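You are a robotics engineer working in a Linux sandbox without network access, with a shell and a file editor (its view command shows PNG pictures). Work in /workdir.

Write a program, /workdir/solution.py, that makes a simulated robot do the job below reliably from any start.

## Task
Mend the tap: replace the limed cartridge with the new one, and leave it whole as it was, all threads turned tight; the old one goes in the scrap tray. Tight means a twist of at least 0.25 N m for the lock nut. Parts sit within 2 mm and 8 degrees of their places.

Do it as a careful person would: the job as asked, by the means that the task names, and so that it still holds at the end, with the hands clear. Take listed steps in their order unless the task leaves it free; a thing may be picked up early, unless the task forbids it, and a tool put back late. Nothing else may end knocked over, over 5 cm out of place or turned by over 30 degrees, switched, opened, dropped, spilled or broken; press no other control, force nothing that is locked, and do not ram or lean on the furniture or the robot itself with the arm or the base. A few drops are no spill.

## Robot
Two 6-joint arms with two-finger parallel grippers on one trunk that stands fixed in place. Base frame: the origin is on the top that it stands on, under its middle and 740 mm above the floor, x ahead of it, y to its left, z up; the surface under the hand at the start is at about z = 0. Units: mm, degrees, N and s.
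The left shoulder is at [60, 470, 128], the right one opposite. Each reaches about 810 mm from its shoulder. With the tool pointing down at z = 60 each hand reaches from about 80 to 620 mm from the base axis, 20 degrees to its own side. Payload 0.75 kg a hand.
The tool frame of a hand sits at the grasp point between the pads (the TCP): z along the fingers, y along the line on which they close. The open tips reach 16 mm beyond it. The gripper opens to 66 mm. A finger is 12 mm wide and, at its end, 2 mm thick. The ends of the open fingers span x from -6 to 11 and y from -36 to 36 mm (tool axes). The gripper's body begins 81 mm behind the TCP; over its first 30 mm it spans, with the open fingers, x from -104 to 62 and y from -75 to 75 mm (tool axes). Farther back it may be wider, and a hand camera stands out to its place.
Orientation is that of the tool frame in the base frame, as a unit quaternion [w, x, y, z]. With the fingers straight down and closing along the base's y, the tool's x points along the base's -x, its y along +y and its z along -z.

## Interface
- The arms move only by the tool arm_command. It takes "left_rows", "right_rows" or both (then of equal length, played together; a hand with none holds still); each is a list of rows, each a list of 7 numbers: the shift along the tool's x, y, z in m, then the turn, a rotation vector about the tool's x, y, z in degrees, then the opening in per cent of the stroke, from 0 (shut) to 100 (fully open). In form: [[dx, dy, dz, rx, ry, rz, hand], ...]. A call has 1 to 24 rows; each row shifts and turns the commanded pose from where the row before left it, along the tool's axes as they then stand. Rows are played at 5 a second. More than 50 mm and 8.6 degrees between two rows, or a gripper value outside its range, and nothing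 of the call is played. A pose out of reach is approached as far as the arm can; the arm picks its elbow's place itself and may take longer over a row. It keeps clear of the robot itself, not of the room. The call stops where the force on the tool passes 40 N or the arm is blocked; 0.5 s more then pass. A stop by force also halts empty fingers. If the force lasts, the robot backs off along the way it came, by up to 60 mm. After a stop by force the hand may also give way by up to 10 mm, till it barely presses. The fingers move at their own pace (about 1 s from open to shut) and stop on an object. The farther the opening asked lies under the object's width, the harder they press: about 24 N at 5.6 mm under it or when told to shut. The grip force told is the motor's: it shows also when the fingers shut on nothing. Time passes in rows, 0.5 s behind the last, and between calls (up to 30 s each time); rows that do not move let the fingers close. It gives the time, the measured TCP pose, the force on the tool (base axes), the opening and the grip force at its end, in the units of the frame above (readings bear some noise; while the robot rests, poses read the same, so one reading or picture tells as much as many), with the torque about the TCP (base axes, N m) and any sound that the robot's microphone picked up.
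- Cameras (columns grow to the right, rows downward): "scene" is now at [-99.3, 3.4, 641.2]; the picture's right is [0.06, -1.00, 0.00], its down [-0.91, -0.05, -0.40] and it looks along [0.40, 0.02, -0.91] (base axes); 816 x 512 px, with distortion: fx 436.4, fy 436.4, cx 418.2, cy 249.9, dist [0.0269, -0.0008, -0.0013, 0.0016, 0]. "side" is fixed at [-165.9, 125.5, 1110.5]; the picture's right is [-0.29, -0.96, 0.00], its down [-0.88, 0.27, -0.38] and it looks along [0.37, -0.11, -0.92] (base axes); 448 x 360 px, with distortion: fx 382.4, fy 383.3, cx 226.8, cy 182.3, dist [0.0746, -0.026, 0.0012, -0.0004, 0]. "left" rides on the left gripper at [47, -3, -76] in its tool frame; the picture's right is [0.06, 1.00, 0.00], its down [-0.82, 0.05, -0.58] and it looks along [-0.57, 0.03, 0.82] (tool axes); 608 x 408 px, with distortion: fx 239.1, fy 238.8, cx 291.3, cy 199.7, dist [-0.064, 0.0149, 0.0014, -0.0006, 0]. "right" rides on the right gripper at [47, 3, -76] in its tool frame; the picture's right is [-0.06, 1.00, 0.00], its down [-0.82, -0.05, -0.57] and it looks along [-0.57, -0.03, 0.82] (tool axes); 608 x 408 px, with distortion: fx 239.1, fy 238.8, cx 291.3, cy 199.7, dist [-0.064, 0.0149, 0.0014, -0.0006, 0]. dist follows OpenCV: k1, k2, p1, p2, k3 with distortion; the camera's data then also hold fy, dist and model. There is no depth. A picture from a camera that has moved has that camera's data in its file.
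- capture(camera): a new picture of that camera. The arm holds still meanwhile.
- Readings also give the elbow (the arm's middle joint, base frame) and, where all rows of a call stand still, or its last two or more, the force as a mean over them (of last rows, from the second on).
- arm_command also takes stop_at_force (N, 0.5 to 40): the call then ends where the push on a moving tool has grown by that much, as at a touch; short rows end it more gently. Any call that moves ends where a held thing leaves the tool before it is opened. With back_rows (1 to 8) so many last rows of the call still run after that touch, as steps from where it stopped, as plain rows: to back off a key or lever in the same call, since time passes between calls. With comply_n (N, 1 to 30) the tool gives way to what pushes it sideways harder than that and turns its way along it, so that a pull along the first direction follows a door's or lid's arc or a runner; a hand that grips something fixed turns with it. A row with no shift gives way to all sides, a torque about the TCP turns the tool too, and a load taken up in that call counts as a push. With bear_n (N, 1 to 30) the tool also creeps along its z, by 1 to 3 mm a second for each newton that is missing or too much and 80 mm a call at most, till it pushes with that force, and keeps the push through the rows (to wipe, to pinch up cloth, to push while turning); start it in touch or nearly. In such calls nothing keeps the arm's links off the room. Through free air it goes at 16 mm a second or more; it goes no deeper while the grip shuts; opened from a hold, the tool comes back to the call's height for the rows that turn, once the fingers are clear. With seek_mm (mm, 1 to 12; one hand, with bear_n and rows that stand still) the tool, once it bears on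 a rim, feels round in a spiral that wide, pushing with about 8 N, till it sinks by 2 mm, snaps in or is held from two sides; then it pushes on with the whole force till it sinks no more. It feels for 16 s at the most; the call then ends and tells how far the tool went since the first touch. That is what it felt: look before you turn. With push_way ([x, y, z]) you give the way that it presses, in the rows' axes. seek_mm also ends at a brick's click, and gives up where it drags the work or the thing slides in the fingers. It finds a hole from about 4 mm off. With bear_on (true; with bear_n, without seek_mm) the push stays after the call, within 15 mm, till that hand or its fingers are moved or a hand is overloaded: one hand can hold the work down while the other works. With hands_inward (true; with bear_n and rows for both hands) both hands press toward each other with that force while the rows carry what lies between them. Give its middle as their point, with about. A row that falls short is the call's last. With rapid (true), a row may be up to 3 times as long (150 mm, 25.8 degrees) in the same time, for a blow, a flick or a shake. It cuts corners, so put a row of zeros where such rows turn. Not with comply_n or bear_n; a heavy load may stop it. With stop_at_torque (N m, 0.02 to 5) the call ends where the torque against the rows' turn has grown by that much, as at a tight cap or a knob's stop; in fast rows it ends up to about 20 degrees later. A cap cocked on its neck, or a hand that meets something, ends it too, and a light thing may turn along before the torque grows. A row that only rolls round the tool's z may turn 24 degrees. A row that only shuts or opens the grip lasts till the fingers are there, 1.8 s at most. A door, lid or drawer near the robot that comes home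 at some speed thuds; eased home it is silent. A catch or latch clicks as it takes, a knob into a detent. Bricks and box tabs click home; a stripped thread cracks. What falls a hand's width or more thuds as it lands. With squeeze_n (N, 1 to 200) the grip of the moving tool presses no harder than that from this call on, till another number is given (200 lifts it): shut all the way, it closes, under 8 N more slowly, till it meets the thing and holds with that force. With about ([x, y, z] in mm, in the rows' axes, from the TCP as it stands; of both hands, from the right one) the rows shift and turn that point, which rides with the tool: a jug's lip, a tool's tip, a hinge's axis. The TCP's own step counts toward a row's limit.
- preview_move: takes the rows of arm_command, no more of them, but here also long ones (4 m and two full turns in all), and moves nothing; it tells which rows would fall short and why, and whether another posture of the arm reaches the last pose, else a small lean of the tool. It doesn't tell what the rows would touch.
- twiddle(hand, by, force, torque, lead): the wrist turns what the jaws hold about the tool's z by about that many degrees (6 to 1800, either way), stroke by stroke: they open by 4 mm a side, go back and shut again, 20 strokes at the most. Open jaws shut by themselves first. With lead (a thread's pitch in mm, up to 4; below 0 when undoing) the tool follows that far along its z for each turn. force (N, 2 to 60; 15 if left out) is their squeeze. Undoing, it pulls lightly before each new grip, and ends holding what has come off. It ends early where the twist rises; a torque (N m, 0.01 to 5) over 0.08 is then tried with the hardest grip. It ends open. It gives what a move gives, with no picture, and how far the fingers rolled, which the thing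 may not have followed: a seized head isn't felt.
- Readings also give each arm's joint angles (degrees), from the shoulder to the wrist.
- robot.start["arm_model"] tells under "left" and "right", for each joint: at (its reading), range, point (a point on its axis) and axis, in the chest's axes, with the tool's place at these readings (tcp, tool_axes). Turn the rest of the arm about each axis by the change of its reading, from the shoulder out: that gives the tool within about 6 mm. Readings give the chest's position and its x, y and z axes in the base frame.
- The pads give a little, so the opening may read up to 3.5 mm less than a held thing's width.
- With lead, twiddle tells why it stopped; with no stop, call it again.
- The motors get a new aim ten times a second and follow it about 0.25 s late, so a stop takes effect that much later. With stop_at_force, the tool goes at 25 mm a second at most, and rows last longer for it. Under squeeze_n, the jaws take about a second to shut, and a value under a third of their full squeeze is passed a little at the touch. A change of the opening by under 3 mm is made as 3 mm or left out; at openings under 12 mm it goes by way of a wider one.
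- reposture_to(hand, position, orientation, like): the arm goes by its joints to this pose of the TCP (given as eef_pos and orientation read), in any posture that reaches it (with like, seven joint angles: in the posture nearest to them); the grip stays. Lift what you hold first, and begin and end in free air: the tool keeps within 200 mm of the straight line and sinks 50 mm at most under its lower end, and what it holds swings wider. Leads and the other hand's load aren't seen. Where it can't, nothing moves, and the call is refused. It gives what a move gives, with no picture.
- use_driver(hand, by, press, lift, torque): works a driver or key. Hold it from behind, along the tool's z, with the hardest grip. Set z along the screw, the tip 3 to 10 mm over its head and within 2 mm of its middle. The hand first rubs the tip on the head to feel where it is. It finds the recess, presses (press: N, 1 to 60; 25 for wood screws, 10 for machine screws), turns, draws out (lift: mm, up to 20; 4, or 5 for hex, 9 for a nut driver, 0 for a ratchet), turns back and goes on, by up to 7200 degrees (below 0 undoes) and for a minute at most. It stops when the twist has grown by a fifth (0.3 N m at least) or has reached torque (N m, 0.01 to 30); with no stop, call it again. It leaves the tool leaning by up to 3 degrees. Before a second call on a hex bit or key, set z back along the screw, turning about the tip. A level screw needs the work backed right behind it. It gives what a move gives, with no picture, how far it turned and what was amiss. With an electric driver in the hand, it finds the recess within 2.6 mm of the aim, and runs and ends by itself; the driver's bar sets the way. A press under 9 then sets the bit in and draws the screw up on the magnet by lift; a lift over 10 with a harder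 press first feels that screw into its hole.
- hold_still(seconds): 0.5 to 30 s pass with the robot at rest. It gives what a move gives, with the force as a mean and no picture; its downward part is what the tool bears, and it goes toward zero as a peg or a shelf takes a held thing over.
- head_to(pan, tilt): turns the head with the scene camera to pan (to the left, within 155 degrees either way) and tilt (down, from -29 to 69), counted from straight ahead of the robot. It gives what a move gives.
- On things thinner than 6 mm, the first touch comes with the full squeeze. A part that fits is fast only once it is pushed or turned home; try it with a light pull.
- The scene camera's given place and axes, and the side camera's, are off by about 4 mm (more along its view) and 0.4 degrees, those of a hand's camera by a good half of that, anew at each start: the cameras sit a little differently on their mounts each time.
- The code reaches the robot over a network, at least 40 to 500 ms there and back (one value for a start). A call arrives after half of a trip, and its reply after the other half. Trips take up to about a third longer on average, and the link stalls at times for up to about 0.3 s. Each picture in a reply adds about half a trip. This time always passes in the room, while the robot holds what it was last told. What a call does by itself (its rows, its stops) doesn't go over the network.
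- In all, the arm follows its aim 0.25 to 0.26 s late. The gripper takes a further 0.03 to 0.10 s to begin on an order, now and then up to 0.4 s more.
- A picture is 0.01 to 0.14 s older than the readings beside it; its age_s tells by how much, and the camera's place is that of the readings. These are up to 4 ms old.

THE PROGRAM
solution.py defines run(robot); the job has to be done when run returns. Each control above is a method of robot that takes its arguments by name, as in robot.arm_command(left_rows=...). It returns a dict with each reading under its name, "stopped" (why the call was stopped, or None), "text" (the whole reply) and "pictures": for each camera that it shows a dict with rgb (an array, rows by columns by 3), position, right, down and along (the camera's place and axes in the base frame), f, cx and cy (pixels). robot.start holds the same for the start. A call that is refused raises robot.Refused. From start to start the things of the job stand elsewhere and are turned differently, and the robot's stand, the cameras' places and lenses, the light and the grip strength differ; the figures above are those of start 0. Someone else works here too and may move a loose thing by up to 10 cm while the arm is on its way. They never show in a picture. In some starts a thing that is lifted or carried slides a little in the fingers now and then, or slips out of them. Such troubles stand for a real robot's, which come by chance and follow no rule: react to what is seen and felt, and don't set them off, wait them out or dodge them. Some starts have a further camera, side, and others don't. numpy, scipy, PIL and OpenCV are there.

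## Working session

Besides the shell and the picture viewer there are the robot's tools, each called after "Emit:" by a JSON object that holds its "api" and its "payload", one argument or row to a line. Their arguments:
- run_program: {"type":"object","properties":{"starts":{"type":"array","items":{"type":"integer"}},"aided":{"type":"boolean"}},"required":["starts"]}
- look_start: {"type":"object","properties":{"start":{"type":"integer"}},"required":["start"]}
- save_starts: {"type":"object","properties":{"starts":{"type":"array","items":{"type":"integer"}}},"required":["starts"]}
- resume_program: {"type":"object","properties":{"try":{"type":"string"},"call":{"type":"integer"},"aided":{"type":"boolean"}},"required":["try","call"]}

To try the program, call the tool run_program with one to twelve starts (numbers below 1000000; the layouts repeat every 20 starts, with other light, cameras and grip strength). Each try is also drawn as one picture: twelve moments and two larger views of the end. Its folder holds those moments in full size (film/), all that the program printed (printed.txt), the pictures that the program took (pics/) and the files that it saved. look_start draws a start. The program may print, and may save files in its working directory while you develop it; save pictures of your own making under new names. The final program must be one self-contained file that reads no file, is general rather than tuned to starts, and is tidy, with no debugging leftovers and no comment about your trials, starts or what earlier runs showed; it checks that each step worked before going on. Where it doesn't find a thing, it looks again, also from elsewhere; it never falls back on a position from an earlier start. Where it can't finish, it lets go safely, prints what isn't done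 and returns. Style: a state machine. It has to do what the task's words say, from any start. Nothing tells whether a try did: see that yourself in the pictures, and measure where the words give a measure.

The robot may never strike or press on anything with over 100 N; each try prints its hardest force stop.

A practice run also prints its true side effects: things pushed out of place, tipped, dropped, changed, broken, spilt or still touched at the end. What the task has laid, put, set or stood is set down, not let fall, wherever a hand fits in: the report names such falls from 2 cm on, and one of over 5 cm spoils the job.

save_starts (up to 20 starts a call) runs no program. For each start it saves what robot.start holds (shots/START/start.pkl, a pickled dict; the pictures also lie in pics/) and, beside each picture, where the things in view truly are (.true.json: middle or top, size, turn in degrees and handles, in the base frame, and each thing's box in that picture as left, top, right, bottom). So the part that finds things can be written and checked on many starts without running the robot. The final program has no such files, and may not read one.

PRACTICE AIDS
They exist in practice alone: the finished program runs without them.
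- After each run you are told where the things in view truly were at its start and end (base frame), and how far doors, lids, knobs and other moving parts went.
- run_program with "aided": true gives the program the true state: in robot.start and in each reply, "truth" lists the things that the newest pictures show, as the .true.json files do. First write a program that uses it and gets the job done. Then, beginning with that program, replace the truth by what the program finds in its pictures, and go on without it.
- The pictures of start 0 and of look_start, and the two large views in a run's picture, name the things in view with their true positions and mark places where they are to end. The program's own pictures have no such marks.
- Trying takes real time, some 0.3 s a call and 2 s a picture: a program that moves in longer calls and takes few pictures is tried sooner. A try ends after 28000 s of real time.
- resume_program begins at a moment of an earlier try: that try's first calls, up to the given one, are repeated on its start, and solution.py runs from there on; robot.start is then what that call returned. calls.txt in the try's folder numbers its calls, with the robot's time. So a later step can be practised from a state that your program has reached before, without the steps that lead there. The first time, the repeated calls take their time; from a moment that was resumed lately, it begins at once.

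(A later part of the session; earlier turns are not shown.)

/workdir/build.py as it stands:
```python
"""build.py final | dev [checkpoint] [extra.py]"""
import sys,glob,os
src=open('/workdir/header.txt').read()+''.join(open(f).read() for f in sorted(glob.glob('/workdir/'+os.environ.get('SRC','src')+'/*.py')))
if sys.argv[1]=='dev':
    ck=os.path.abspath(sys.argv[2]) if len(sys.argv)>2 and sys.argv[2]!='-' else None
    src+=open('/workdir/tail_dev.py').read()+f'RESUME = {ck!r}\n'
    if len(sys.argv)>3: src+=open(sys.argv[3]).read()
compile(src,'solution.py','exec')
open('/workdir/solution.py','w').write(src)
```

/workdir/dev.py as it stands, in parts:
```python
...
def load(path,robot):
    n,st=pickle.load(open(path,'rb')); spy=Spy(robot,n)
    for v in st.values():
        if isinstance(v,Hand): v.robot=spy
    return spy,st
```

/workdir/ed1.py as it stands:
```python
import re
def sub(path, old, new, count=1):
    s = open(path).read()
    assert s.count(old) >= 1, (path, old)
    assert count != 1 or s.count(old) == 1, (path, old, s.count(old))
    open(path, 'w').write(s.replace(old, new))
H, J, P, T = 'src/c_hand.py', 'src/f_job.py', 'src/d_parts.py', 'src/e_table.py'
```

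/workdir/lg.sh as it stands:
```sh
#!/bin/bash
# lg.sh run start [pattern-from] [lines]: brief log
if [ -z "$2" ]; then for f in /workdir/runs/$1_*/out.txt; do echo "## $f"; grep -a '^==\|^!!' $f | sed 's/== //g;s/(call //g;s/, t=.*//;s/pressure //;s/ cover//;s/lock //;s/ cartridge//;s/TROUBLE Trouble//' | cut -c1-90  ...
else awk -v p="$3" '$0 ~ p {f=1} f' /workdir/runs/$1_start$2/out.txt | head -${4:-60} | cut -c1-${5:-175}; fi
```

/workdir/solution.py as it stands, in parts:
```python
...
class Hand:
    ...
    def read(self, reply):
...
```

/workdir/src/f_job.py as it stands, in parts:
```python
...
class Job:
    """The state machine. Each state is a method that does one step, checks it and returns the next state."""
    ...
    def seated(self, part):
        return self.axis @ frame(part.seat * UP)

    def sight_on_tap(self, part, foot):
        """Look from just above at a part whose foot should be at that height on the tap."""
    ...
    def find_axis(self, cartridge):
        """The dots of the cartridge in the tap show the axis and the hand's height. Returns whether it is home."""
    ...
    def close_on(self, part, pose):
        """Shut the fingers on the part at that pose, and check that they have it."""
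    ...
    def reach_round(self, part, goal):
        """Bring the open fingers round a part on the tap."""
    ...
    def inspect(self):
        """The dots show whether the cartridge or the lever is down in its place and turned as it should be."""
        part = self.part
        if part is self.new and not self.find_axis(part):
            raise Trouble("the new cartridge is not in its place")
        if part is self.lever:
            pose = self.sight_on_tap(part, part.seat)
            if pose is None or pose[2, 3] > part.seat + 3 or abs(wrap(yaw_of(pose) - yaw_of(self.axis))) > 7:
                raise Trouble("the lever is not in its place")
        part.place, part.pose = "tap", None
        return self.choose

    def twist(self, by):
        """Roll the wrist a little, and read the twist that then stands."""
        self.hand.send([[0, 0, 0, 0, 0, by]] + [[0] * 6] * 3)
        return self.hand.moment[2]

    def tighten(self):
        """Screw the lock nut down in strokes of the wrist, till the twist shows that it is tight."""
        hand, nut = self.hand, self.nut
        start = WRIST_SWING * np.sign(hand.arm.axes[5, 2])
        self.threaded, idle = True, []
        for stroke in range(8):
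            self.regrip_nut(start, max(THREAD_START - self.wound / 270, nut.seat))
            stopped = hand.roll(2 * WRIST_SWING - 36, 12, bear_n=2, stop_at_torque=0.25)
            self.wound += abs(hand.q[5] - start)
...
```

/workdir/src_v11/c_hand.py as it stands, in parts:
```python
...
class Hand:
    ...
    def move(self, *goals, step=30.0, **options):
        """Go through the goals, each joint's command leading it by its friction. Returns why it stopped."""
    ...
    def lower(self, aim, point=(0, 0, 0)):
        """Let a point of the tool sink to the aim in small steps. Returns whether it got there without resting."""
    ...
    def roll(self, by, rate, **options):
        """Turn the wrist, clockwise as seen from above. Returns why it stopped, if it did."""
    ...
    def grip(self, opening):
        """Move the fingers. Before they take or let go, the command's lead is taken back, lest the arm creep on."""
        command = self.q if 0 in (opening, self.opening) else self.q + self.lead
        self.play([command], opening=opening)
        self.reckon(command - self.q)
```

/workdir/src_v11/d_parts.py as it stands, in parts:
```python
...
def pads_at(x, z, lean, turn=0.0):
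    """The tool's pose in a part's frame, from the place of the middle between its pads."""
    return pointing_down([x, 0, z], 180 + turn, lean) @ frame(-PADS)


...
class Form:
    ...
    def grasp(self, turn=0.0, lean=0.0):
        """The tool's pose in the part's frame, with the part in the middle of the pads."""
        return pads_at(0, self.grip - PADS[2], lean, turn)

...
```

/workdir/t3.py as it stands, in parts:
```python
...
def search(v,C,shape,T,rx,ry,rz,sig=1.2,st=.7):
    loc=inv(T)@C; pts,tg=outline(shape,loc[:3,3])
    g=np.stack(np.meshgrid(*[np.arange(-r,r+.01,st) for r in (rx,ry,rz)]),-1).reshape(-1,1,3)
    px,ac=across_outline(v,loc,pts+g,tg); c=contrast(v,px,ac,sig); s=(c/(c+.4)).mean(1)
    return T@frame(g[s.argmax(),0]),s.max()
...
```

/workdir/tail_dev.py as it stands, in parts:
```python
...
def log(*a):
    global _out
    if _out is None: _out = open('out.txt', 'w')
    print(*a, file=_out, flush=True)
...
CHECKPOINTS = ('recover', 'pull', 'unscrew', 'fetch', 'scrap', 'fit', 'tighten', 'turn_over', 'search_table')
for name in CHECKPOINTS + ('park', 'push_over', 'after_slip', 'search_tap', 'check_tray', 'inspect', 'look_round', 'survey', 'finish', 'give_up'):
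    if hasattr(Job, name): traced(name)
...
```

Emit:
{"api": "run_program", "payload": {
  "starts": [500,501,502,503,504,505,506,507,508,509,510,511]
}}

```text
start 500: the program ran to its end; ended at 854 s after 459 calls; force stops 0; side effects: none; picture: runs/066_start500/film.png
truly, at the start (base frame, mm): cartridge middle [274.0, 257.0, 40.0], turned 58.0 degrees; dome cover middle [238.0, 170.0, 95.0], turned -90.0 degrees; tap lever middle [204.0, 170.0, 132.0], turned -90.0 degrees; scrap tray top [226.0, -127.0, 4.0], turned -107.0 degrees; toilet roll middle [418.0, -450.0, 49.0], turned -11.0 degrees; leaflet middle [485.0, 219.0, 133.0], turned -103.0 degrees
truly, at the end (base frame, mm): cartridge middle [238.0, 170.0, 93.0], turned -93.0 degrees; dome cover middle [238.0, 170.0, 95.0], turned -91.0 degrees; tap lever middle [204.0, 171.0, 132.0], turned -93.0 degrees; limed cartridge middle [228.0, -116.0, 44.0], turned -102.0 degrees; scrap tray top [226.0, -127.0, 4.0], turned -107.0 degrees; toilet roll middle [418.0, -450.0, 49.0], turned -11.0 degrees; leaflet middle [485.0, 219.0, 133.0], turned -103.0 degrees
The lever is on the table.
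The dome cover is on the table.
The lock nut is on the table.
The pressure ring is on the table.
The limed cartridge is in the tray.
The new cartridge is on the tap.
The pressure ring is on the tap.
The lock nut is on the tap.
The dome cover is on the tap.
The lever is on the tap.
The tap is mended.

start 501: the program ran to its end; ended at 862 s after 454 calls; force stops 0; side effects: none; picture: runs/066_start501/film.png
truly, at the start (base frame, mm): cartridge middle [276.0, 255.0, 40.0], turned -128.0 degrees; dome cover middle [238.0, 120.0, 95.0], turned -90.0 degrees; tap lever middle [204.0, 120.0, 132.0], turned -90.0 degrees; scrap tray top [247.0, -105.0, 4.0], turned -116.0 degrees; toilet roll middle [418.0, -500.0, 49.0], turned -11.0 degrees; leaflet middle [469.0, 132.0, 133.0], turned -85.0 degrees; airer arm middle [498.0, -220.0, 6.0], turned 6.0 degrees
truly, at the end (base frame, mm): cartridge middle [238.0, 120.0, 93.0], turned -93.0 degrees; dome cover middle [238.0, 120.0, 95.0], turned -90.0 degrees; tap lever middle [204.0, 121.0, 132.0], turned -91.0 degrees; limed cartridge middle [251.0, -103.0, 44.0], turned -92.0 degrees; scrap tray top [247.0, -105.0, 4.0], turned -116.0 degrees; toilet roll middle [418.0, -500.0, 49.0], turned -11.0 degrees; airer arm middle [498.0, -220.0, 6.0], turned 6.0 degrees; leaflet middle [469.0, 132.0, 133.0], turned -85.0 degrees
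The lever is on the table.
The dome cover is on the table.
The lock nut is on the table.
The pressure ring is on the table.
The limed cartridge is in the tray.
The new cartridge is on the tap.
The pressure ring is on the tap.
The lock nut is on the tap.
The dome cover is on the tap.
The lever is on the tap.
The tap is mended.

start 502: the program ran to its end; ended at 840 s after 477 calls; force stops 0; side effects: none; picture: runs/066_start502/film.png
truly, at the start (base frame, mm): cartridge middle [270.0, 116.0, 40.0], turned -53.0 degrees; dome cover middle [388.0, 70.0, 95.0], turned -90.0 degrees; tap lever middle [354.0, 70.0, 132.0], turned -90.0 degrees; scrap tray top [255.0, -80.0, 4.0], turned -121.0 degrees; toilet roll middle [568.0, -550.0, 49.0], turned -11.0 degrees; scrap tray middle [255.0, -80.0, 15.0], turned -121.0 degrees; leaflet middle [635.0, 14.0, 133.0], turned -91.0 degrees
truly, at the end (base frame, mm): cartridge middle [388.0, 70.0, 93.0], turned -95.0 degrees; dome cover middle [388.0, 71.0, 95.0], turned -90.0 degrees; tap lever middle [354.0, 72.0, 132.0], turned -94.0 degrees; limed cartridge middle [261.0, -80.0, 44.0], turned -91.0 degrees; scrap tray top [255.0, -80.0, 4.0], turned -121.0 degrees; toilet roll middle [568.0, -550.0, 49.0], turned -11.0 degrees
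The lever is on the table.
The dome cover is on the table.
The lock nut is on the table.
The pressure ring is on the table.
The limed cartridge is in the tray.
The new cartridge is on the tap.
The pressure ring is on the tap.
The lock nut is on the tap.
The dome cover is on the tap.
The lever is on the tap.
The tap is mended.

start 503: the program ran to its end; ended at 763 s after 460 calls; force stops 0; side effects: none; picture: runs/066_start503/film.png
truly, at the start (base frame, mm): cartridge middle [199.0, 155.0, 40.0], turned 49.0 degrees; dome cover middle [338.0, 120.0, 95.0], turned -90.0 degrees; tap lever middle [304.0, 120.0, 132.0], turned -90.0 degrees; scrap tray top [249.0, -147.0, 4.0], turned -61.0 degrees; toilet roll middle [518.0, -500.0, 49.0], turned -11.0 degrees; leaflet middle [564.0, 68.0, 133.0], turned -98.0 degrees
truly, at the end (base frame, mm): cartridge middle [338.0, 120.0, 93.0], turned -91.0 degrees; dome cover middle [337.0, 120.0, 95.0], turned -90.0 degrees; tap lever middle [304.0, 121.0, 132.0], turned -90.0 degrees; limed cartridge middle [251.0, -149.0, 44.0], turned -90.0 degrees; scrap tray top [249.0, -147.0, 4.0], turned -61.0 degrees; toilet roll middle [518.0, -500.0, 49.0], turned -11.0 degrees; scrap tray middle [249.0, -147.0, 15.0], turned -61.0 degrees
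The lever is on the table.
The dome cover is on the table.
The lock nut is on the table.
The pressure ring is on the table.
The limed cartridge is in the tray.
The new cartridge is on the tap.
The pressure ring is on the tap.
The lock nut is on the tap.
The dome cover is on the tap.
The lever is on the tap.
The tap is mended.

start 504: the program ran to its end; ended at 878 s after 500 calls; force stops 0; side effects: none; picture: runs/066_start504/film.png
truly, at the start (base frame, mm): cartridge middle [414.0, 127.0, 40.0], turned 58.0 degrees; dome cover middle [338.0, 20.0, 95.0], turned -90.0 degrees; tap lever middle [304.0, 20.0, 132.0], turned -90.0 degrees; scrap tray top [236.0, -158.0, 4.0], turned -121.0 degrees; scrap tray middle [236.0, -158.0, 15.0], turned -121.0 degrees; leaflet middle [606.0, 2.0, 133.0], turned -101.0 degrees
truly, at the end (base frame, mm): cartridge middle [338.0, 20.0, 93.0], turned -94.0 degrees; dome cover middle [338.0, 20.0, 95.0], turned -91.0 degrees; tap lever middle [304.0, 21.0, 133.0], turned -91.0 degrees; limed cartridge middle [241.0, -164.0, 44.0], turned -88.0 degrees; scrap tray top [236.0, -158.0, 4.0], turned -121.0 degrees; toilet roll middle [518.0, -600.0, 49.0], turned -11.0 degrees; scrap tray middle [236.0, -158.0, 15.0], turned -121.0 degrees; airer arm middle [598.0, -320.0, 6.0], turned 6.0 degrees
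The lever is on the table.
The dome cover is on the table.
The lock nut is on the table.
The pressure ring is on the table.
The limed cartridge is in the tray.
The new cartridge is on the tap.
The pressure ring is on the tap.
Setback: the lock nut slipped.
The lock nut is on the tap.
The dome cover is on the tap.
The lever is on the tap.
The tap is mended.

start 505: the program ran to its end; ended at 958 s after 507 calls; force stops 0; side effects: none; picture: runs/066_start505/film.png
truly, at the start (base frame, mm): cartridge middle [145.0, 218.0, 40.0], turned 123.0 degrees; dome cover middle [238.0, 170.0, 95.0], turned -90.0 degrees; tap lever middle [204.0, 170.0, 132.0], turned -90.0 degrees; scrap tray top [151.0, -110.0, 4.0], turned -93.0 degrees; toilet roll middle [418.0, -450.0, 49.0], turned -11.0 degrees; leaflet middle [468.0, 186.0, 133.0], turned -97.0 degrees
truly, at the end (base frame, mm): cartridge middle [238.0, 170.0, 93.0], turned -93.0 degrees; dome cover middle [237.0, 170.0, 95.0], turned -90.0 degrees; tap lever middle [204.0, 171.0, 132.0], turned -92.0 degrees; limed cartridge middle [155.0, -109.0, 44.0], turned -89.0 degrees; scrap tray top [151.0, -110.0, 4.0], turned -93.0 degrees; toilet roll middle [418.0, -450.0, 49.0], turned -11.0 degrees; leaflet middle [468.0, 186.0, 133.0], turned -97.0 degrees
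The lever is on the table.
The dome cover is on the table.
The lock nut is on the table.
The pressure ring is on the table.
The limed cartridge is in the tray.
Setback: the new cartridge has to be taken anew.
The new cartridge is on the tap.
The pressure ring is on the tap.
The lock nut is on the tap.
The dome cover is on the tap.
The lever is on the tap.
The tap is mended.

start 506: the program ran to its end; ended at 823 s after 460 calls; force stops 0; side effects: none; picture: runs/066_start506/film.png
truly, at the start (base frame, mm): cartridge middle [94.0, 196.0, 40.0], turned -95.0 degrees; dome cover middle [188.0, 70.0, 95.0], turned -90.0 degrees; tap lever middle [154.0, 70.0, 132.0], turned -90.0 degrees; scrap tray top [91.0, -208.0, 4.0], turned -79.0 degrees; leaflet middle [424.0, -1.0, 133.0], turned -81.0 degrees; scrap tray middle [91.0, -208.0, 15.0], turned -79.0 degrees; airer arm middle [448.0, -270.0, 6.0], turned 6.0 degrees
truly, at the end (base frame, mm): cartridge middle [188.0, 70.0, 93.0], turned -93.0 degrees; dome cover middle [187.0, 70.0, 95.0], turned -91.0 degrees; tap lever middle [154.0, 71.0, 132.0], turned -92.0 degrees; limed cartridge middle [95.0, -203.0, 44.0], turned -94.0 degrees; scrap tray top [91.0, -208.0, 4.0], turned -79.0 degrees; toilet roll middle [368.0, -550.0, 49.0], turned -11.0 degrees; airer arm middle [448.0, -270.0, 6.0], turned 6.0 degrees; scrap tray middle [91.0, -208.0, 15.0], turned -79.0 degrees
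The lever is on the table.
The dome cover is on the table.
The lock nut is on the table.
The pressure ring is on the table.
The limed cartridge is in the tray.
The new cartridge is on the tap.
Setback: the pressure ring is no longer where it was.
The pressure ring is on the tap.
The lock nut is on the tap.
The dome cover is on the tap.
The lever is on the tap.
The tap is mended.

start 507: the program ran to its end; ended at 1023 s after 556 calls; force stops 0; side effects: none; picture: runs/066_start507/film.png
truly, at the start (base frame, mm): cartridge middle [195.0, 272.0, 40.0], turned -146.0 degrees; dome cover middle [288.0, 120.0, 95.0], turned -90.0 degrees; tap lever middle [254.0, 120.0, 132.0], turned -90.0 degrees; scrap tray top [219.0, -97.0, 4.0], turned -109.0 degrees; toilet roll middle [468.0, -500.0, 49.0], turned -11.0 degrees; leaflet middle [523.0, 124.0, 133.0], turned -98.0 degrees
truly, at the end (base frame, mm): cartridge middle [288.0, 120.0, 93.0], turned -89.0 degrees; dome cover middle [288.0, 120.0, 95.0], turned -90.0 degrees; tap lever middle [254.0, 119.0, 132.0], turned -89.0 degrees; limed cartridge middle [224.0, -93.0, 44.0], turned -98.0 degrees; scrap tray top [219.0, -97.0, 4.0], turned -109.0 degrees; toilet roll middle [468.0, -500.0, 49.0], turned -11.0 degrees; airer arm middle [548.0, -220.0, 6.0], turned 6.0 degrees; leaflet middle [523.0, 124.0, 133.0], turned -98.0 degrees
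The lever is on the table.
The dome cover is on the table.
The lock nut is on the table.
The pressure ring is on the table.
The limed cartridge is in the tray.
The new cartridge is on the tap.
The pressure ring is on the tap.
The lock nut is on the tap.
The dome cover is on the tap.
Setback: the lever slipped.
Setback: the lever has yet to be stood up.
The lever is on the tap.
The tap is mended.

start 508: the program ran to its end; ended at 914 s after 500 calls; force stops 0; side effects: none; picture: runs/066_start508/film.png
truly, at the start (base frame, mm): cartridge middle [293.0, 163.0, 40.0], turned 29.0 degrees; dome cover middle [188.0, 70.0, 95.0], turned -90.0 degrees; tap lever middle [154.0, 70.0, 132.0], turned -90.0 degrees; scrap tray top [21.0, -180.0, 4.0], turned -129.0 degrees; leaflet middle [443.0, 102.0, 133.0], turned -90.0 degrees; toilet roll middle [368.0, -550.0, 49.0], turned -11.0 degrees; airer arm middle [448.0, -270.0, 6.0], turned 6.0 degrees
truly, at the end (base frame, mm): cartridge middle [188.0, 70.0, 93.0], turned -94.0 degrees; dome cover middle [188.0, 69.0, 95.0], turned -90.0 degrees; tap lever middle [154.0, 71.0, 133.0], turned -92.0 degrees; limed cartridge middle [7.0, -192.0, 44.0], turned -82.0 degrees; scrap tray top [21.0, -180.0, 4.0], turned -129.0 degrees; toilet roll middle [368.0, -550.0, 49.0], turned -11.0 degrees; airer arm middle [448.0, -270.0, 6.0], turned 6.0 degrees; leaflet middle [443.0, 102.0, 133.0], turned -90.0 degrees
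The lever is on the table.
The dome cover is on the table.
The lock nut is on the table.
The pressure ring is on the table.
Setback: the limed cartridge is no longer where it was.
The limed cartridge is in the tray.
The new cartridge is on the tap.
The pressure ring is on the tap.
Setback: the lock nut is no longer where it was.
The lock nut is on the tap.
The dome cover is on the tap.
The lever is on the tap.
The tap is mended.

start 509: the program ran to its end; ended at 685 s after 415 calls; force stops 0; side effects: none; picture: runs/066_start509/film.png
truly, at the start (base frame, mm): cartridge middle [340.0, 116.0, 40.0], turned 75.0 degrees; dome cover middle [238.0, 170.0, 95.0], turned -90.0 degrees; tap lever middle [204.0, 170.0, 132.0], turned -90.0 degrees; scrap tray top [231.0, -19.0, 4.0], turned -109.0 degrees; toilet roll middle [418.0, -450.0, 49.0], turned -11.0 degrees; leaflet middle [529.0, 116.0, 133.0], turned -87.0 degrees
truly, at the end (base frame, mm): cartridge middle [238.0, 170.0, 93.0], turned -92.0 degrees; dome cover middle [237.0, 170.0, 95.0], turned -90.0 degrees; tap lever middle [204.0, 171.0, 132.0], turned -92.0 degrees; limed cartridge middle [233.0, -19.0, 44.0], turned -90.0 degrees; scrap tray top [231.0, -19.0, 4.0], turned -109.0 degrees; toilet roll middle [418.0, -450.0, 49.0], turned -11.0 degrees
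The lever is on the table.
The dome cover is on the table.
The lock nut is on the table.
The pressure ring is on the table.
The limed cartridge is in the tray.
The new cartridge is on the tap.
The pressure ring is on the tap.
The lock nut is on the tap.
The dome cover is on the tap.
The lever is on the tap.
The tap is mended.

start 510: the program ran to its end; ended at 954 s after 467 calls; force stops 0; side effects: none; picture: runs/066_start510/film.png
truly, at the start (base frame, mm): cartridge middle [240.0, 143.0, 40.0], turned 48.0 degrees; dome cover middle [338.0, 170.0, 95.0], turned -90.0 degrees; tap lever middle [304.0, 170.0, 132.0], turned -90.0 degrees; scrap tray top [167.0, -73.0, 4.0], turned -87.0 degrees; toilet roll middle [518.0, -450.0, 49.0], turned -11.0 degrees; leaflet middle [567.0, 106.0, 133.0], turned -86.0 degrees
truly, at the end (base frame, mm): cartridge middle [338.0, 170.0, 93.0], turned -91.0 degrees; dome cover middle [338.0, 171.0, 95.0], turned -90.0 degrees; tap lever middle [304.0, 171.0, 132.0], turned -91.0 degrees; limed cartridge middle [167.0, -74.0, 44.0], turned -91.0 degrees; scrap tray top [167.0, -73.0, 4.0], turned -87.0 degrees; toilet roll middle [518.0, -450.0, 49.0], turned -11.0 degrees
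The lever is on the table.
The dome cover is on the table.
The lock nut is on the table.
The pressure ring is on the table.
The limed cartridge is in the tray.
Setback: the new cartridge has to be taken anew.
The new cartridge is on the tap.
The pressure ring is on the tap.
The lock nut is on the tap.
The dome cover is on the tap.
The lever is on the tap.
The tap is mended.

start 511: the program ran to its end; ended at 1103 s after 593 calls; force stops 0; side effects: none; picture: runs/066_start511/film.png
truly, at the start (base frame, mm): cartridge middle [344.0, 105.0, 40.0], turned -157.0 degrees; dome cover middle [338.0, 20.0, 95.0], turned -90.0 degrees; tap lever middle [304.0, 20.0, 132.0], turned -90.0 degrees; scrap tray top [277.0, -183.0, 4.0], turned -122.0 degrees; scrap tray middle [277.0, -183.0, 15.0], turned -122.0 degrees; leaflet middle [545.0, 4.0, 133.0], turned -72.0 degrees
truly, at the end (base frame, mm): cartridge middle [338.0, 20.0, 93.0], turned -94.0 degrees; dome cover middle [338.0, 20.0, 95.0], turned -89.0 degrees; tap lever middle [304.0, 20.0, 133.0], turned -91.0 degrees; limed cartridge middle [277.0, -181.0, 44.0], turned -91.0 degrees; scrap tray top [277.0, -183.0, 4.0], turned -122.0 degrees; toilet roll middle [518.0, -600.0, 49.0], turned -11.0 degrees; scrap tray middle [277.0, -183.0, 15.0], turned -122.0 degrees; airer arm middle [598.0, -320.0, 6.0], turned 6.0 degrees
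The lever is on the table.
The dome cover is on the table.
The lock nut is on the table.
The pressure ring is on the table.
The limed cartridge is in the tray.
The new cartridge is on the tap.
The pressure ring is on the tap.
The lock nut is on the tap.
The dome cover is on the tap.
Setback: the lever slipped.
Setback: the lever has yet to be stood up.
The lever is on the tap.
The tap is mended.
```

View /workdir/runs/066_start502/film.png

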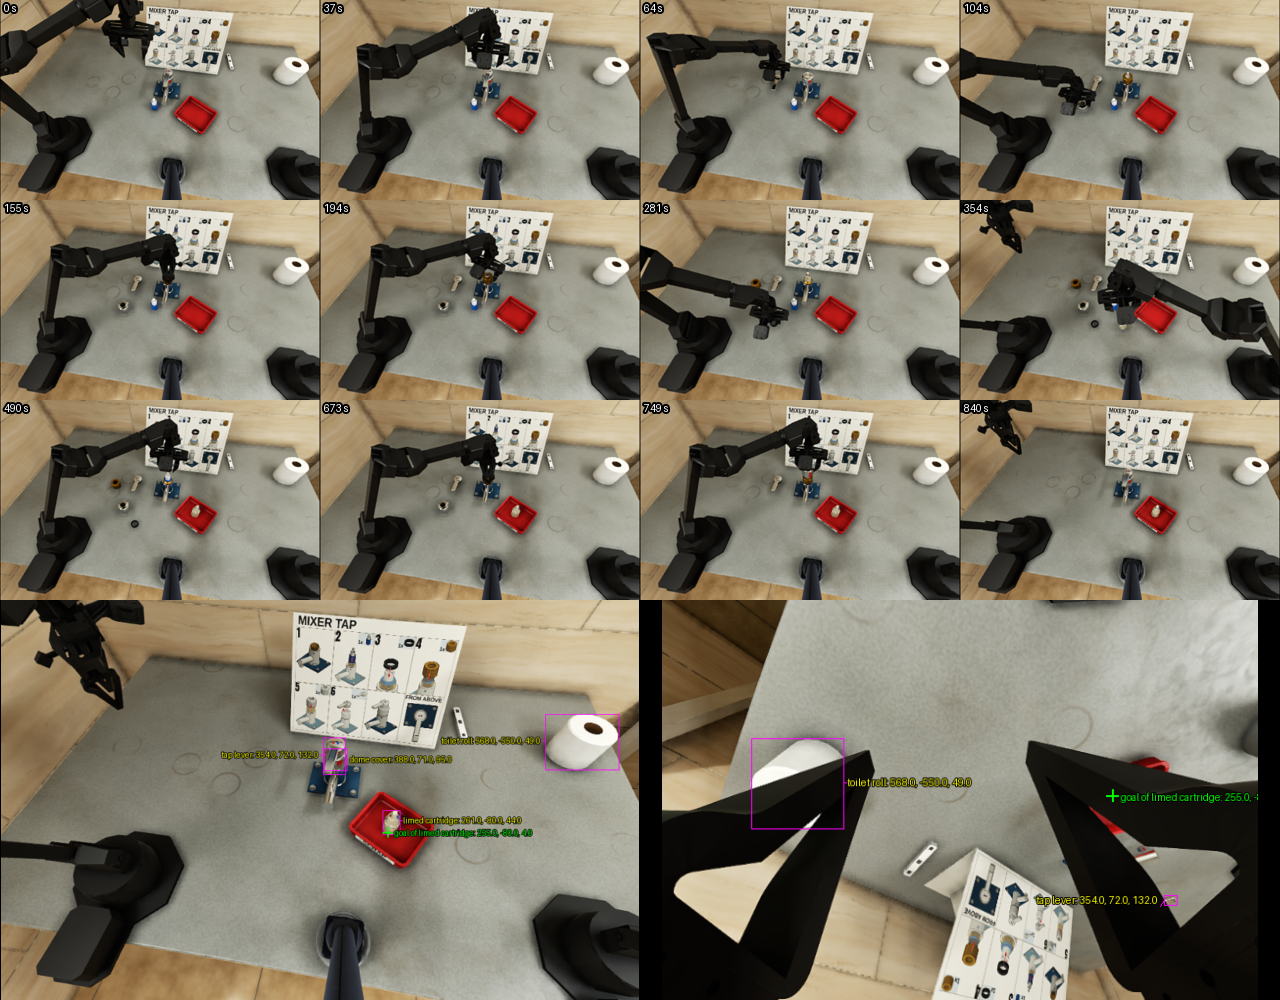

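```bash
cd /workdir && cp solution.py solution_v11.py && rm -rf src_v11 && cp -r src src_v11 && cat > t70.py <<'E'
import pickle,glob,sys,re,numpy as np
for d in sorted(glob.glob(f'runs/{sys.argv[1]}_start*')):
    txt=open(d+'/out.txt',errors='ignore').read()
    marks=[(int(m.group(2)),m.group(1)) for m in re.finditer(r'== (\w+ [\w ]*?) ?\(call (\d+)',txt)]
    out=[]
    for f in sorted(glob.glob(d+'/snap_*.pkl')):
        n=int(f[-7:-4]) if f[-8]=='_' else int(f[-8:-4])
        s=pickle.load(open(f,'rb'))
        st=[m for k,m in marks if k<n][-1]
        for t in s['truth'] or []:
            c=t.get('centre',t.get('top'))
            if t['name']=='cartridge' and c[2]>85 and c[2]<96: out.append((st.split()[0][:3]+':'+st.split()[1][:4],t['yaw']))
            if t['name']=='tap lever' and 'inspect' in st and 'lever' in st: out.append(('LEVER',t['yaw']))
    print(d[-3:],' '.join(f'{a}={b:.0f}' for a,b in out))
E
python3 t70.py 060; python3 t70.py 058
```

```text
300 ins:new=-90 fet:pres=-90 fet:pres=-90 fet:pres=-90 fit:pres=-90 fet:lock=-93 fet:lock=-93 fet:lock=-93 fit:lock=-93 fet:dome=-93 fet:dome=-93 sea:dome=-93 sea:dome=-93 fet:dome=-93 fet:dome=-93 fet:dome=-93 fit:dome=-93 fet:leve=-93 fet:leve=-93 fet:leve=-93 fit:leve=-93 ins:leve=-93 LEVER=-89
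302 ins:new=-87 fet:pres=-87 fet:pres=-87 sea:pres=-87 sea:pres=-87 fet:pres=-87 fet:pres=-87 fet:pres=-87 fit:pres=-87 fet:lock=-88 fet:lock=-88 fet:lock=-88 fit:lock=-88 fet:dome=-88 fet:dome=-88 fet:dome=-88 fit:dome=-88 fet:leve=-88 fet:leve=-88 fet:leve=-88 fit:leve=-88 ins:leve=-88 LEVER=-88
304 ins:new=-91 fet:pres=-91 fet:pres=-91 fet:pres=-91 fit:pres=-91 fet:lock=-93 fet:lock=-93 fet:lock=-93 sea:lock=-93 sea:lock=-93 fet:lock=-93 fet:lock=-93 fet:lock=-93 fit:lock=-93 fet:dome=-93 fet:dome=-93 fet:dome=-93 fit:dome=-93 fet:leve=-93 fet:leve=-93 fet:leve=-93 fit:leve=-93 ins:leve=-93 LEVER=-90
306 ins:new=-90 fet:pres=-90 fet:pres=-90 fet:pres=-90 fit:pres=-90 fet:lock=-91 fet:lock=-91 fet:lock=-91 fit:lock=-91 fet:dome=-91 fet:dome=-91 fet:dome=-91 fit:dome=-91 fet:leve=-91 fet:leve=-91 fet:leve=-91 fit:leve=-91 ins:leve=-91 LEVER=-91
308 ins:new=-89 fet:pres=-89 fet:pres=-89 fet:pres=-89 fit:pres=-89 fet:lock=-91 fet:lock=-91 fet:lock=-91 fit:lock=-91 fet:dome=-91 fet:dome=-91 fet:dome=-91 fit:dome=-91 fet:leve=-91 fet:leve=-91 fet:leve=-91 fit:leve=-91 ins:leve=-91 LEVER=-91
311 ins:new=-89 fet:pres=-89 fet:pres=-89 fet:pres=-89 fit:pres=-89 fet:lock=-90 fet:lock=-90 fet:lock=-90 fit:lock=-90 fet:dome=-90 fet:dome=-90 fet:dome=-90 fit:dome=-90 fet:leve=-90 fet:leve=-90 fet:leve=-90 fit:leve=-90 ins:leve=-90 LEVER=-90
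312 ins:new=-91 fet:pres=-91 fet:pres=-91 fet:pres=-91 fit:pres=-91 fet:lock=-94 fet:lock=-94 fet:lock=-94 fit:lock=-94 fet:dome=-94 fet:dome=-94 fet:dome=-94 fit:dome=-94 fet:leve=-94 fet:leve=-94 fet:leve=-94 fit:leve=-94 ins:leve=-94 LEVER=-92
313 ins:new=-93 fet:pres=-93 fet:pres=-93 fet:pres=-93 fit:pres=-93 fet:lock=-93 fet:lock=-93 fet:lock=-93 fit:lock=-93 fet:dome=-93 fet:dome=-93 fet:dome=-93 fit:dome=-93 fet:leve=-93 fet:leve=-93 fet:leve=-93 fit:leve=-93 ins:leve=-93 LEVER=-93
314 ins:new=-90 fet:pres=-90 fet:pres=-90 fet:pres=-90 fit:pres=-90 fet:lock=-91 fet:lock=-91 fet:lock=-91 fit:lock=-91 fet:dome=-91 fet:dome=-91 fet:dome=-91 fit:dome=-91 fet:leve=-91 fet:leve=-91 fet:leve=-91 fit:leve=-91 ins:leve=-91 LEVER=-90
315 ins:new=-93 fet:pres=-93 fet:pres=-93 fet:pres=-93 fit:pres=-93 fet:lock=-92 fet:lock=-92 fet:lock=-92 fit:lock=-92 fet:dome=-92 fet:dome=-92 fet:dome=-92 fit:dome=-92 fet:leve=-92 fet:leve=-92 fet:leve=-92 fit:leve=-92 ins:leve=-92 LEVER=-92
316 ins:new=-90 fet:pres=-90 fet:pres=-90 fet:pres=-90 fit:pres=-90 fet:lock=-91 fet:lock=-91 fet:lock=-91 fit:lock=-91 fet:dome=-91 fet:dome=-91 fet:dome=-91 fit:dome=-91 fet:leve=-91 fet:leve=-91 fet:leve=-91 fit:leve=-91 ins:leve=-91 LEVER=-91
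317 ins:new=-91 fet:pres=-91 fet:pres=-91 fet:pres=-91 fit:pres=-91 fet:lock=-92 fet:lock=-92 fet:lock=-92 fit:lock=-92 fet:dome=-92 fet:dome=-92 fet:dome=-92 fit:dome=-92 fet:leve=-92 fet:leve=-92 fet:leve=-92 fit:leve=-92 ins:leve=-92 LEVER=-92
201 ins:new=-91 fet:pres=-91 fet:pres=-91 fet:pres=-91 fit:pres=-91 fet:lock=-91 fet:lock=-91 fet:lock=-91 fit:lock=-91 fet:dome=-91 fet:dome=-91 fet:dome=-91 fit:dome=-91 fet:leve=-91 fet:leve=-91 fet:leve=-91 fit:leve=-91 ins:leve=-91 LEVER=-91
203 ins:new=-89 fet:pres=-89 fet:pres=-89 fet:pres=-89 fit:pres=-89 fet:lock=-92 fet:lock=-92 fet:lock=-92 fit:lock=-92 fet:dome=-92 fet:dome=-92 fet:dome=-92 fit:dome=-92 fet:leve=-92 fet:leve=-92 fet:leve=-92 fit:leve=-92 ins:leve=-92 LEVER=-91
205 ins:new=-95 fet:pres=-95 fet:pres=-95 fet:pres=-95 fit:pres=-95 fet:lock=-94 fet:lock=-94 fet:lock=-94 fit:lock=-94 fet:dome=-94 fet:dome=-94 fet:dome=-94 fit:dome=-94 fet:leve=-94 fet:leve=-94 sea:leve=-94 sea:leve=-94 sea:leve=-94 fet:leve=-94 fet:leve=-94 fet:leve=-94 fit:leve=-94 par:leve=-94 sea:leve=-94 sea:leve=-94 sea:leve=-94 fet:leve=-94 fet:leve=-94 fet:leve=-94 fit:leve=-94 ins:leve=-94 LEVER=-91
207 ins:new=-91 fet:pres=-91 fet:pres=-91 fet:pres=-91 fit:pres=-91 fet:lock=-92 fet:lock=-92 fet:lock=-92 fit:lock=-92 fet:dome=-92 fet:dome=-92 fet:dome=-92 fit:dome=-92 fet:leve=-92 fet:leve=-92 fet:leve=-92 fit:leve=-92 ins:leve=-92 LEVER=-92
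209 ins:new=-91 fet:pres=-91 fet:pres=-91 fet:pres=-91 fit:pres=-91 fet:lock=-90 fet:lock=-90 fet:lock=-90 fit:lock=-90 fet:dome=-90 fet:dome=-90 fet:dome=-90 fit:dome=-90 fet:leve=-90 fet:leve=-90 fet:leve=-90 fit:leve=-90 ins:leve=-90 LEVER=-90
210 ins:new=-89 fet:pres=-89 fet:pres=-89 fet:pres=-89 fit:pres=-89 fet:lock=-91 fet:lock=-91 fet:lock=-91 fit:lock=-91 fet:dome=-91 fet:dome=-91 fet:dome=-91 fit:dome=-91 fet:leve=-91 fet:leve=-91 fet:leve=-91 fit:leve=-91 ins:leve=-91 LEVER=-91
```

```bash
cd /workdir && cat > t71.py <<'E'
import glob,sys,re,numpy as np
rows=[]
for run in sys.argv[1:]:
  for d in sorted(glob.glob(f'runs/{run}_start*')):
    try: txt=open(d+'/out.txt',errors='ignore').read()
    except: continue
    for part,tn in (('lever','tap lever'),('new cartridge','cartridge')):
      for m in re.finditer(r'== inspect '+part+r'.*?LOOK '+tn+r'=\[([^\]]*)\]/([-\d.]+)/t\d+\n\s+sight_dots '+part+r': \[([^\]]*)\]\[[^\]]*\] y([-\d.]+)',txt,re.S):
        if len(m.group(0))>1500: continue
        pre=txt[:m.start()].rstrip().split('\n')[-1]
        hy=float(re.search(r' y([-\d.]+)',pre).group(1))
        fit=txt[:m.start()].rsplit('== fit ',1)[1]
        h=re.search(r'LOOK '+tn+r'=\[[^\]]*\]/([-\d.]+)/t(\d+)\n\s+sight_\w+ '+part+r': \[[^\]]*\]\[[^\]]*\] y([-\d.]+)',fit)
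        h0=re.search(r' y([-\d.]+)',fit.split('\n')[1])
        if not h: continue
        held_true=float(h.group(1))+90-(float(h0.group(1))%360-180)
        rows.append((part,d[-12:],float(m.group(2))+90,float(m.group(4)),hy%360-180,held_true,float(h.group(3))%360-180))
for part in ('lever','new cartridge'):
    r=[x for x in rows if x[0]==part]
    a=np.array([x[2:] for x in r])
    print(part,len(a),'true end',a[:,0].mean().round(2),a[:,0].std().round(2),'| seen-true',(a[:,1]-a[:,0]).mean().round(2),(a[:,1]-a[:,0]).std().round(2),
      '| hand+held(true)',(a[:,2]+a[:,3]).mean().round(2),(a[:,2]+a[:,3]).std().round(2),'| end-(hand+held)',(a[:,0]-a[:,2]-a[:,3]).mean().round(2),(a[:,0]-a[:,2]-a[:,3]).std().round(2))
    for x in r[-16:]: print('  ',x[1],np.round(x[2:],1))
E
python3 t71.py 050 052 053 054 055 056 057 058 060 061
```

```text
lever 36 true end -0.97 0.99 | seen-true -0.45 0.62 | hand+held(true) -23.25 50.03 | end-(hand+held) 22.28 49.97
   060_start306 [-1.  -1.6 -1.8  0.2 -0.7]
   060_start308 [-1.  -0.7  0.9 -0.5  0.9]
   060_start311 [ 0.   0.2  0.9 -0.4  0.9]
   060_start312 [-2.  -3.4  0.6 -0.1  0.4]
   060_start313 [-3.  -2.7  0.3 -1.2  0.7]
   060_start314 [ 0.  -0.9 -0.4  0.8 -0.5]
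   060_start315 [-2.  -4.2  0.5 -0.8  0.4]
   060_start316 [-1.  -0.6  0.2  0.   0. ]
   060_start317 [-2.  -3.7 -1.2  1.3 -0.2]
   061_start402 [ -1.   -0.9   0.4 -38.1   0. ]
   061_start404 [  -2.    -2.4    1.  -135.5    0.4]
   061_start409 [  -1.    -1.1    2.2 -152.8    1.9]
   061_start411 [-3.  -2.8 -1.4  1.2 -0.8]
   061_start412 [  -1.    -1.5    5.2 -143.7    4.4]
   061_start415 [ 0.   0.3 -1.2  1.  -1.3]
   061_start418 [-1.  -0.8 -1.   1.9 -1.8]
new cartridge 40 true end -0.22 1.71 | seen-true -0.18 0.53 | hand+held(true) -32.92 53.02 | end-(hand+held) 32.69 53.03
   060_start306 [ 0.  -0.8  0.1 -0.9  0.5]
   060_start308 [ 1.   0.9  1.7 -1.   1.2]
   060_start311 [   1.     0.2   -9.5 -128.2   -9.7]
   060_start312 [ -1.   -0.4  -0.5 -53.2  -0.6]
   060_start313 [-3.  -2.8 -5.9  0.8 -6. ]
   060_start314 [ 0.  -0.6  0.1 -0.4  0.4]
   060_start315 [ -3.   -3.1  -4.4 -97.7  -5. ]
   060_start316 [  0.    0.6  -5.5 -49.8  -6.2]
   060_start317 [  -1.    -1.9   -1.9 -134.1   -1.5]
   061_start402 [ 1.   1.1  0.5 -0.3 -0.6]
   061_start404 [  -1.    -0.3   -2.1 -144.3   -2. ]
   061_start409 [  1.    1.1  -0.6 -10.7  -1.3]
   061_start411 [   2.     1.5  -10.  -122.3  -10.5]
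   061_start412 [ -2.   -2.3  -8.8 -46.1  -9.7]
   061_start415 [  1.    0.3  -1.4 -96.6  -1.8]
   061_start418 [ 2.   1.7  2.2 -8.   1. ]
```

```bash
cd /workdir && grep -a '== fit lever' runs/060_start313/out.txt runs/060_start312/out.txt runs/060_start315/out.txt; ./lg.sh 060 313 '== fit lever' 40 150 | sed 's/  */ /g;s/{.*//'; cat > x_str.py <<'E'
def EXTRA(job):
    pass
_finish = Job.finish
def finish(job):
    h, part = job.hand, job.lever
    job.plan = [(part, 'tap')]
    for by in (3, 3, -3, -3, -3, -3, 5):
        pose = job.sight_on_tap(part, part.seat)
        job.reach_round(part, job.seated(part) @ part.grasp())
        job.close_on(part, job.seated(part))
        log('ROLL', by)
        h.roll(-by, 1, stop_at_torque=0.15)
        h.grip(part.width + 16)
    job.sight_on_tap(part, part.seat)
    return _finish(job)
Job.finish = finish
E
```

```text
runs/060_start313/out.txt:== fit lever (call 399, t=664)
runs/060_start312/out.txt:== fit lever (call 455, t=770)
runs/060_start315/out.txt:== fit lever (call 480, t=993)
== fit lever (call 399, t=664)
 [400] l7 [-2.5 0.4 183.][0.5 0.1] y-179.8 F=[-4 4 -3] Mz=-0.07 w=43.0 
 [402] LOOK tap lever=[-33.8 -1.3 180. ]/-91.0/t1
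 sight_dots lever: [1.3 0.2 20.][0.1 0.] y-179.3
 [403] l2 [0.5 0.8 181.6][0.1 0.3] y-178.9 F=[-4 5 -3] Mz=-0.09 w=43.0 
 [404] l1 sforce=12 [-0.1 0.3 179.1][-0.1 0.2] y-178.8 F=[ 3 -5 1] Mz=-0.02 w=43.0 
 [405] l4 sforce=12 [-2.4 -1. 161.9][0.2 -0.1] y-179.3 F=[ 3 -4 1] Mz=0.04 w=43.0 
 [406] l2 [-2.2 0.2 159.3][0.4 0.2] y-179.3 F=[ 4 -4 0] Mz=0.01 w=43.0 
 [407] l2 [-1.4 -1. 156.5][0.7 -0.2] y-179.4 F=[ 4 -5 -1] Mz=0.05 w=43.0 
 [408] l2 [-1.3 -1.2 156.4][0.7 -0.3] y-179.4 F=[ 3 -4 0] Mz=0.07 w=43.0 
 [409] l2 [-1.6 -0.4 153.6][0.6 -0.2] y-179.4 F=[ 2 -3 0] Mz=0.05 w=43.0 
 [410] l23 bear_n=1.8 [-1.2 -0. 150.8][1. -0.4] y-179.6 F=[ 3 -1 4] Mz=0.0 w=43.0 
 [411] l23 bear_n=1.8 [-1.2 0.2 144.2][1.1 -0.7] y179.7 F=[0 2 1] Mz=-0.1 w=43.0 
 [412] l2 [-1.2 0.2 143.][1.1 -0.8] y179.8 F=[1 1 1] Mz=-0.12 w=43.0 
 [413] l2 [-1.3 0.1 140.5][1. -0.6] y-179.8 F=[1 1 1] Mz=-0.08 w=43.0 
 [414] l2 [-1.4 0.5 138.5][0.9 -0.5] y-179.8 F=[1 0 1] Mz=-0.05 w=43.0 
 [415] l2 [-1.3 0.6 136.6][1. -0.6] y-179.8 F=[ 2 -1 5] Mz=-0.06 w=43.0 
 [416] l2 [-1.2 0.4 136.5][1.1 -0.7] y-179.8 F=[1 0 9] Mz=-0.11 w=43.0 
 [417] l4 bear_n=10 [-1.1 0.4 136.6][1.2 -0.7] y-179.8 F=[ 1 0 11] Mz=-0.03 w=43.0 
 [418] l1 opening=59 [-2.1 0.4 131.2][0.8 -0.6] y-179.7 F=[1 0 3] Mz=-0.03 w=59.0 
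== inspect lever (call 418, t=693)
 [419] l5 [-2.8 1.1 161.3][-0.2 0.7] y-179.7 F=[ 0 0 -2] Mz=-0.03 w=59.0 
 [420] l2 [-0.2 -1.8 171.6][0.2 -0.1] y-179.8 F=[-3 3 -2] Mz=0.07 w=59.0 
 [422] LOOK tap lever=[-32.8 -0.3 132. ]/-93.0/t3
 sight_dots lever: [-0.4 -0.1 116.6][0. 0.] y-2.7
== finish (call 422, t=698)
 [423] l2 [0.5 -1.9 182.5][0. -0.2] y-179.8 F=[ 0 -2 -3] Mz=0.05 w=59.0 
 [424] l24 [-23.7 302. 276.4][0.1 -1.3] y-64.4 F=[ 1 0 -1] Mz=-0.07 w=59.0 
 [425] l5 [-28.1 352.1 290.9][0.4 -1.2] y-45.2 F=[ 1 0 -2] Mz=-0.04 w=59.0 
```

```bash
cd /workdir && python3 build.py dev runs/060_start313/ck_399.pkl x_str.py
```

```text
(no output)
```

Emit:
{"api": "resume_program", "payload": {
  "try": "060_start313",
  "call": 399,
  "aided": true
}}

```text
start 313: the program ran to its end; ended at 810 s after 116 calls; force stops 0; side effects: none; picture: runs/067_start313/film.png
truly, at the start (base frame, mm): cartridge middle [221.0, 274.0, 40.0], turned -34.0 degrees; dome cover middle [338.0, 120.0, 95.0], turned -90.0 degrees; tap lever middle [304.0, 120.0, 132.0], turned -90.0 degrees; scrap tray top [172.0, -59.0, 4.0], turned -84.0 degrees; toilet roll middle [518.0, -500.0, 49.0], turned -11.0 degrees; leaflet middle [551.0, 73.0, 133.0], turned -93.0 degrees
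truly, at the end (base frame, mm): cartridge middle [338.0, 120.0, 93.0], turned -93.0 degrees; dome cover middle [338.0, 120.0, 95.0], turned -90.0 degrees; tap lever middle [304.0, 121.0, 132.0], turned -93.0 degrees; limed cartridge middle [176.0, -59.0, 44.0], turned -90.0 degrees; scrap tray top [172.0, -59.0, 4.0], turned -84.0 degrees; toilet roll middle [518.0, -500.0, 49.0], turned -11.0 degrees
The lever is on the tap.
The tap is mended.
```

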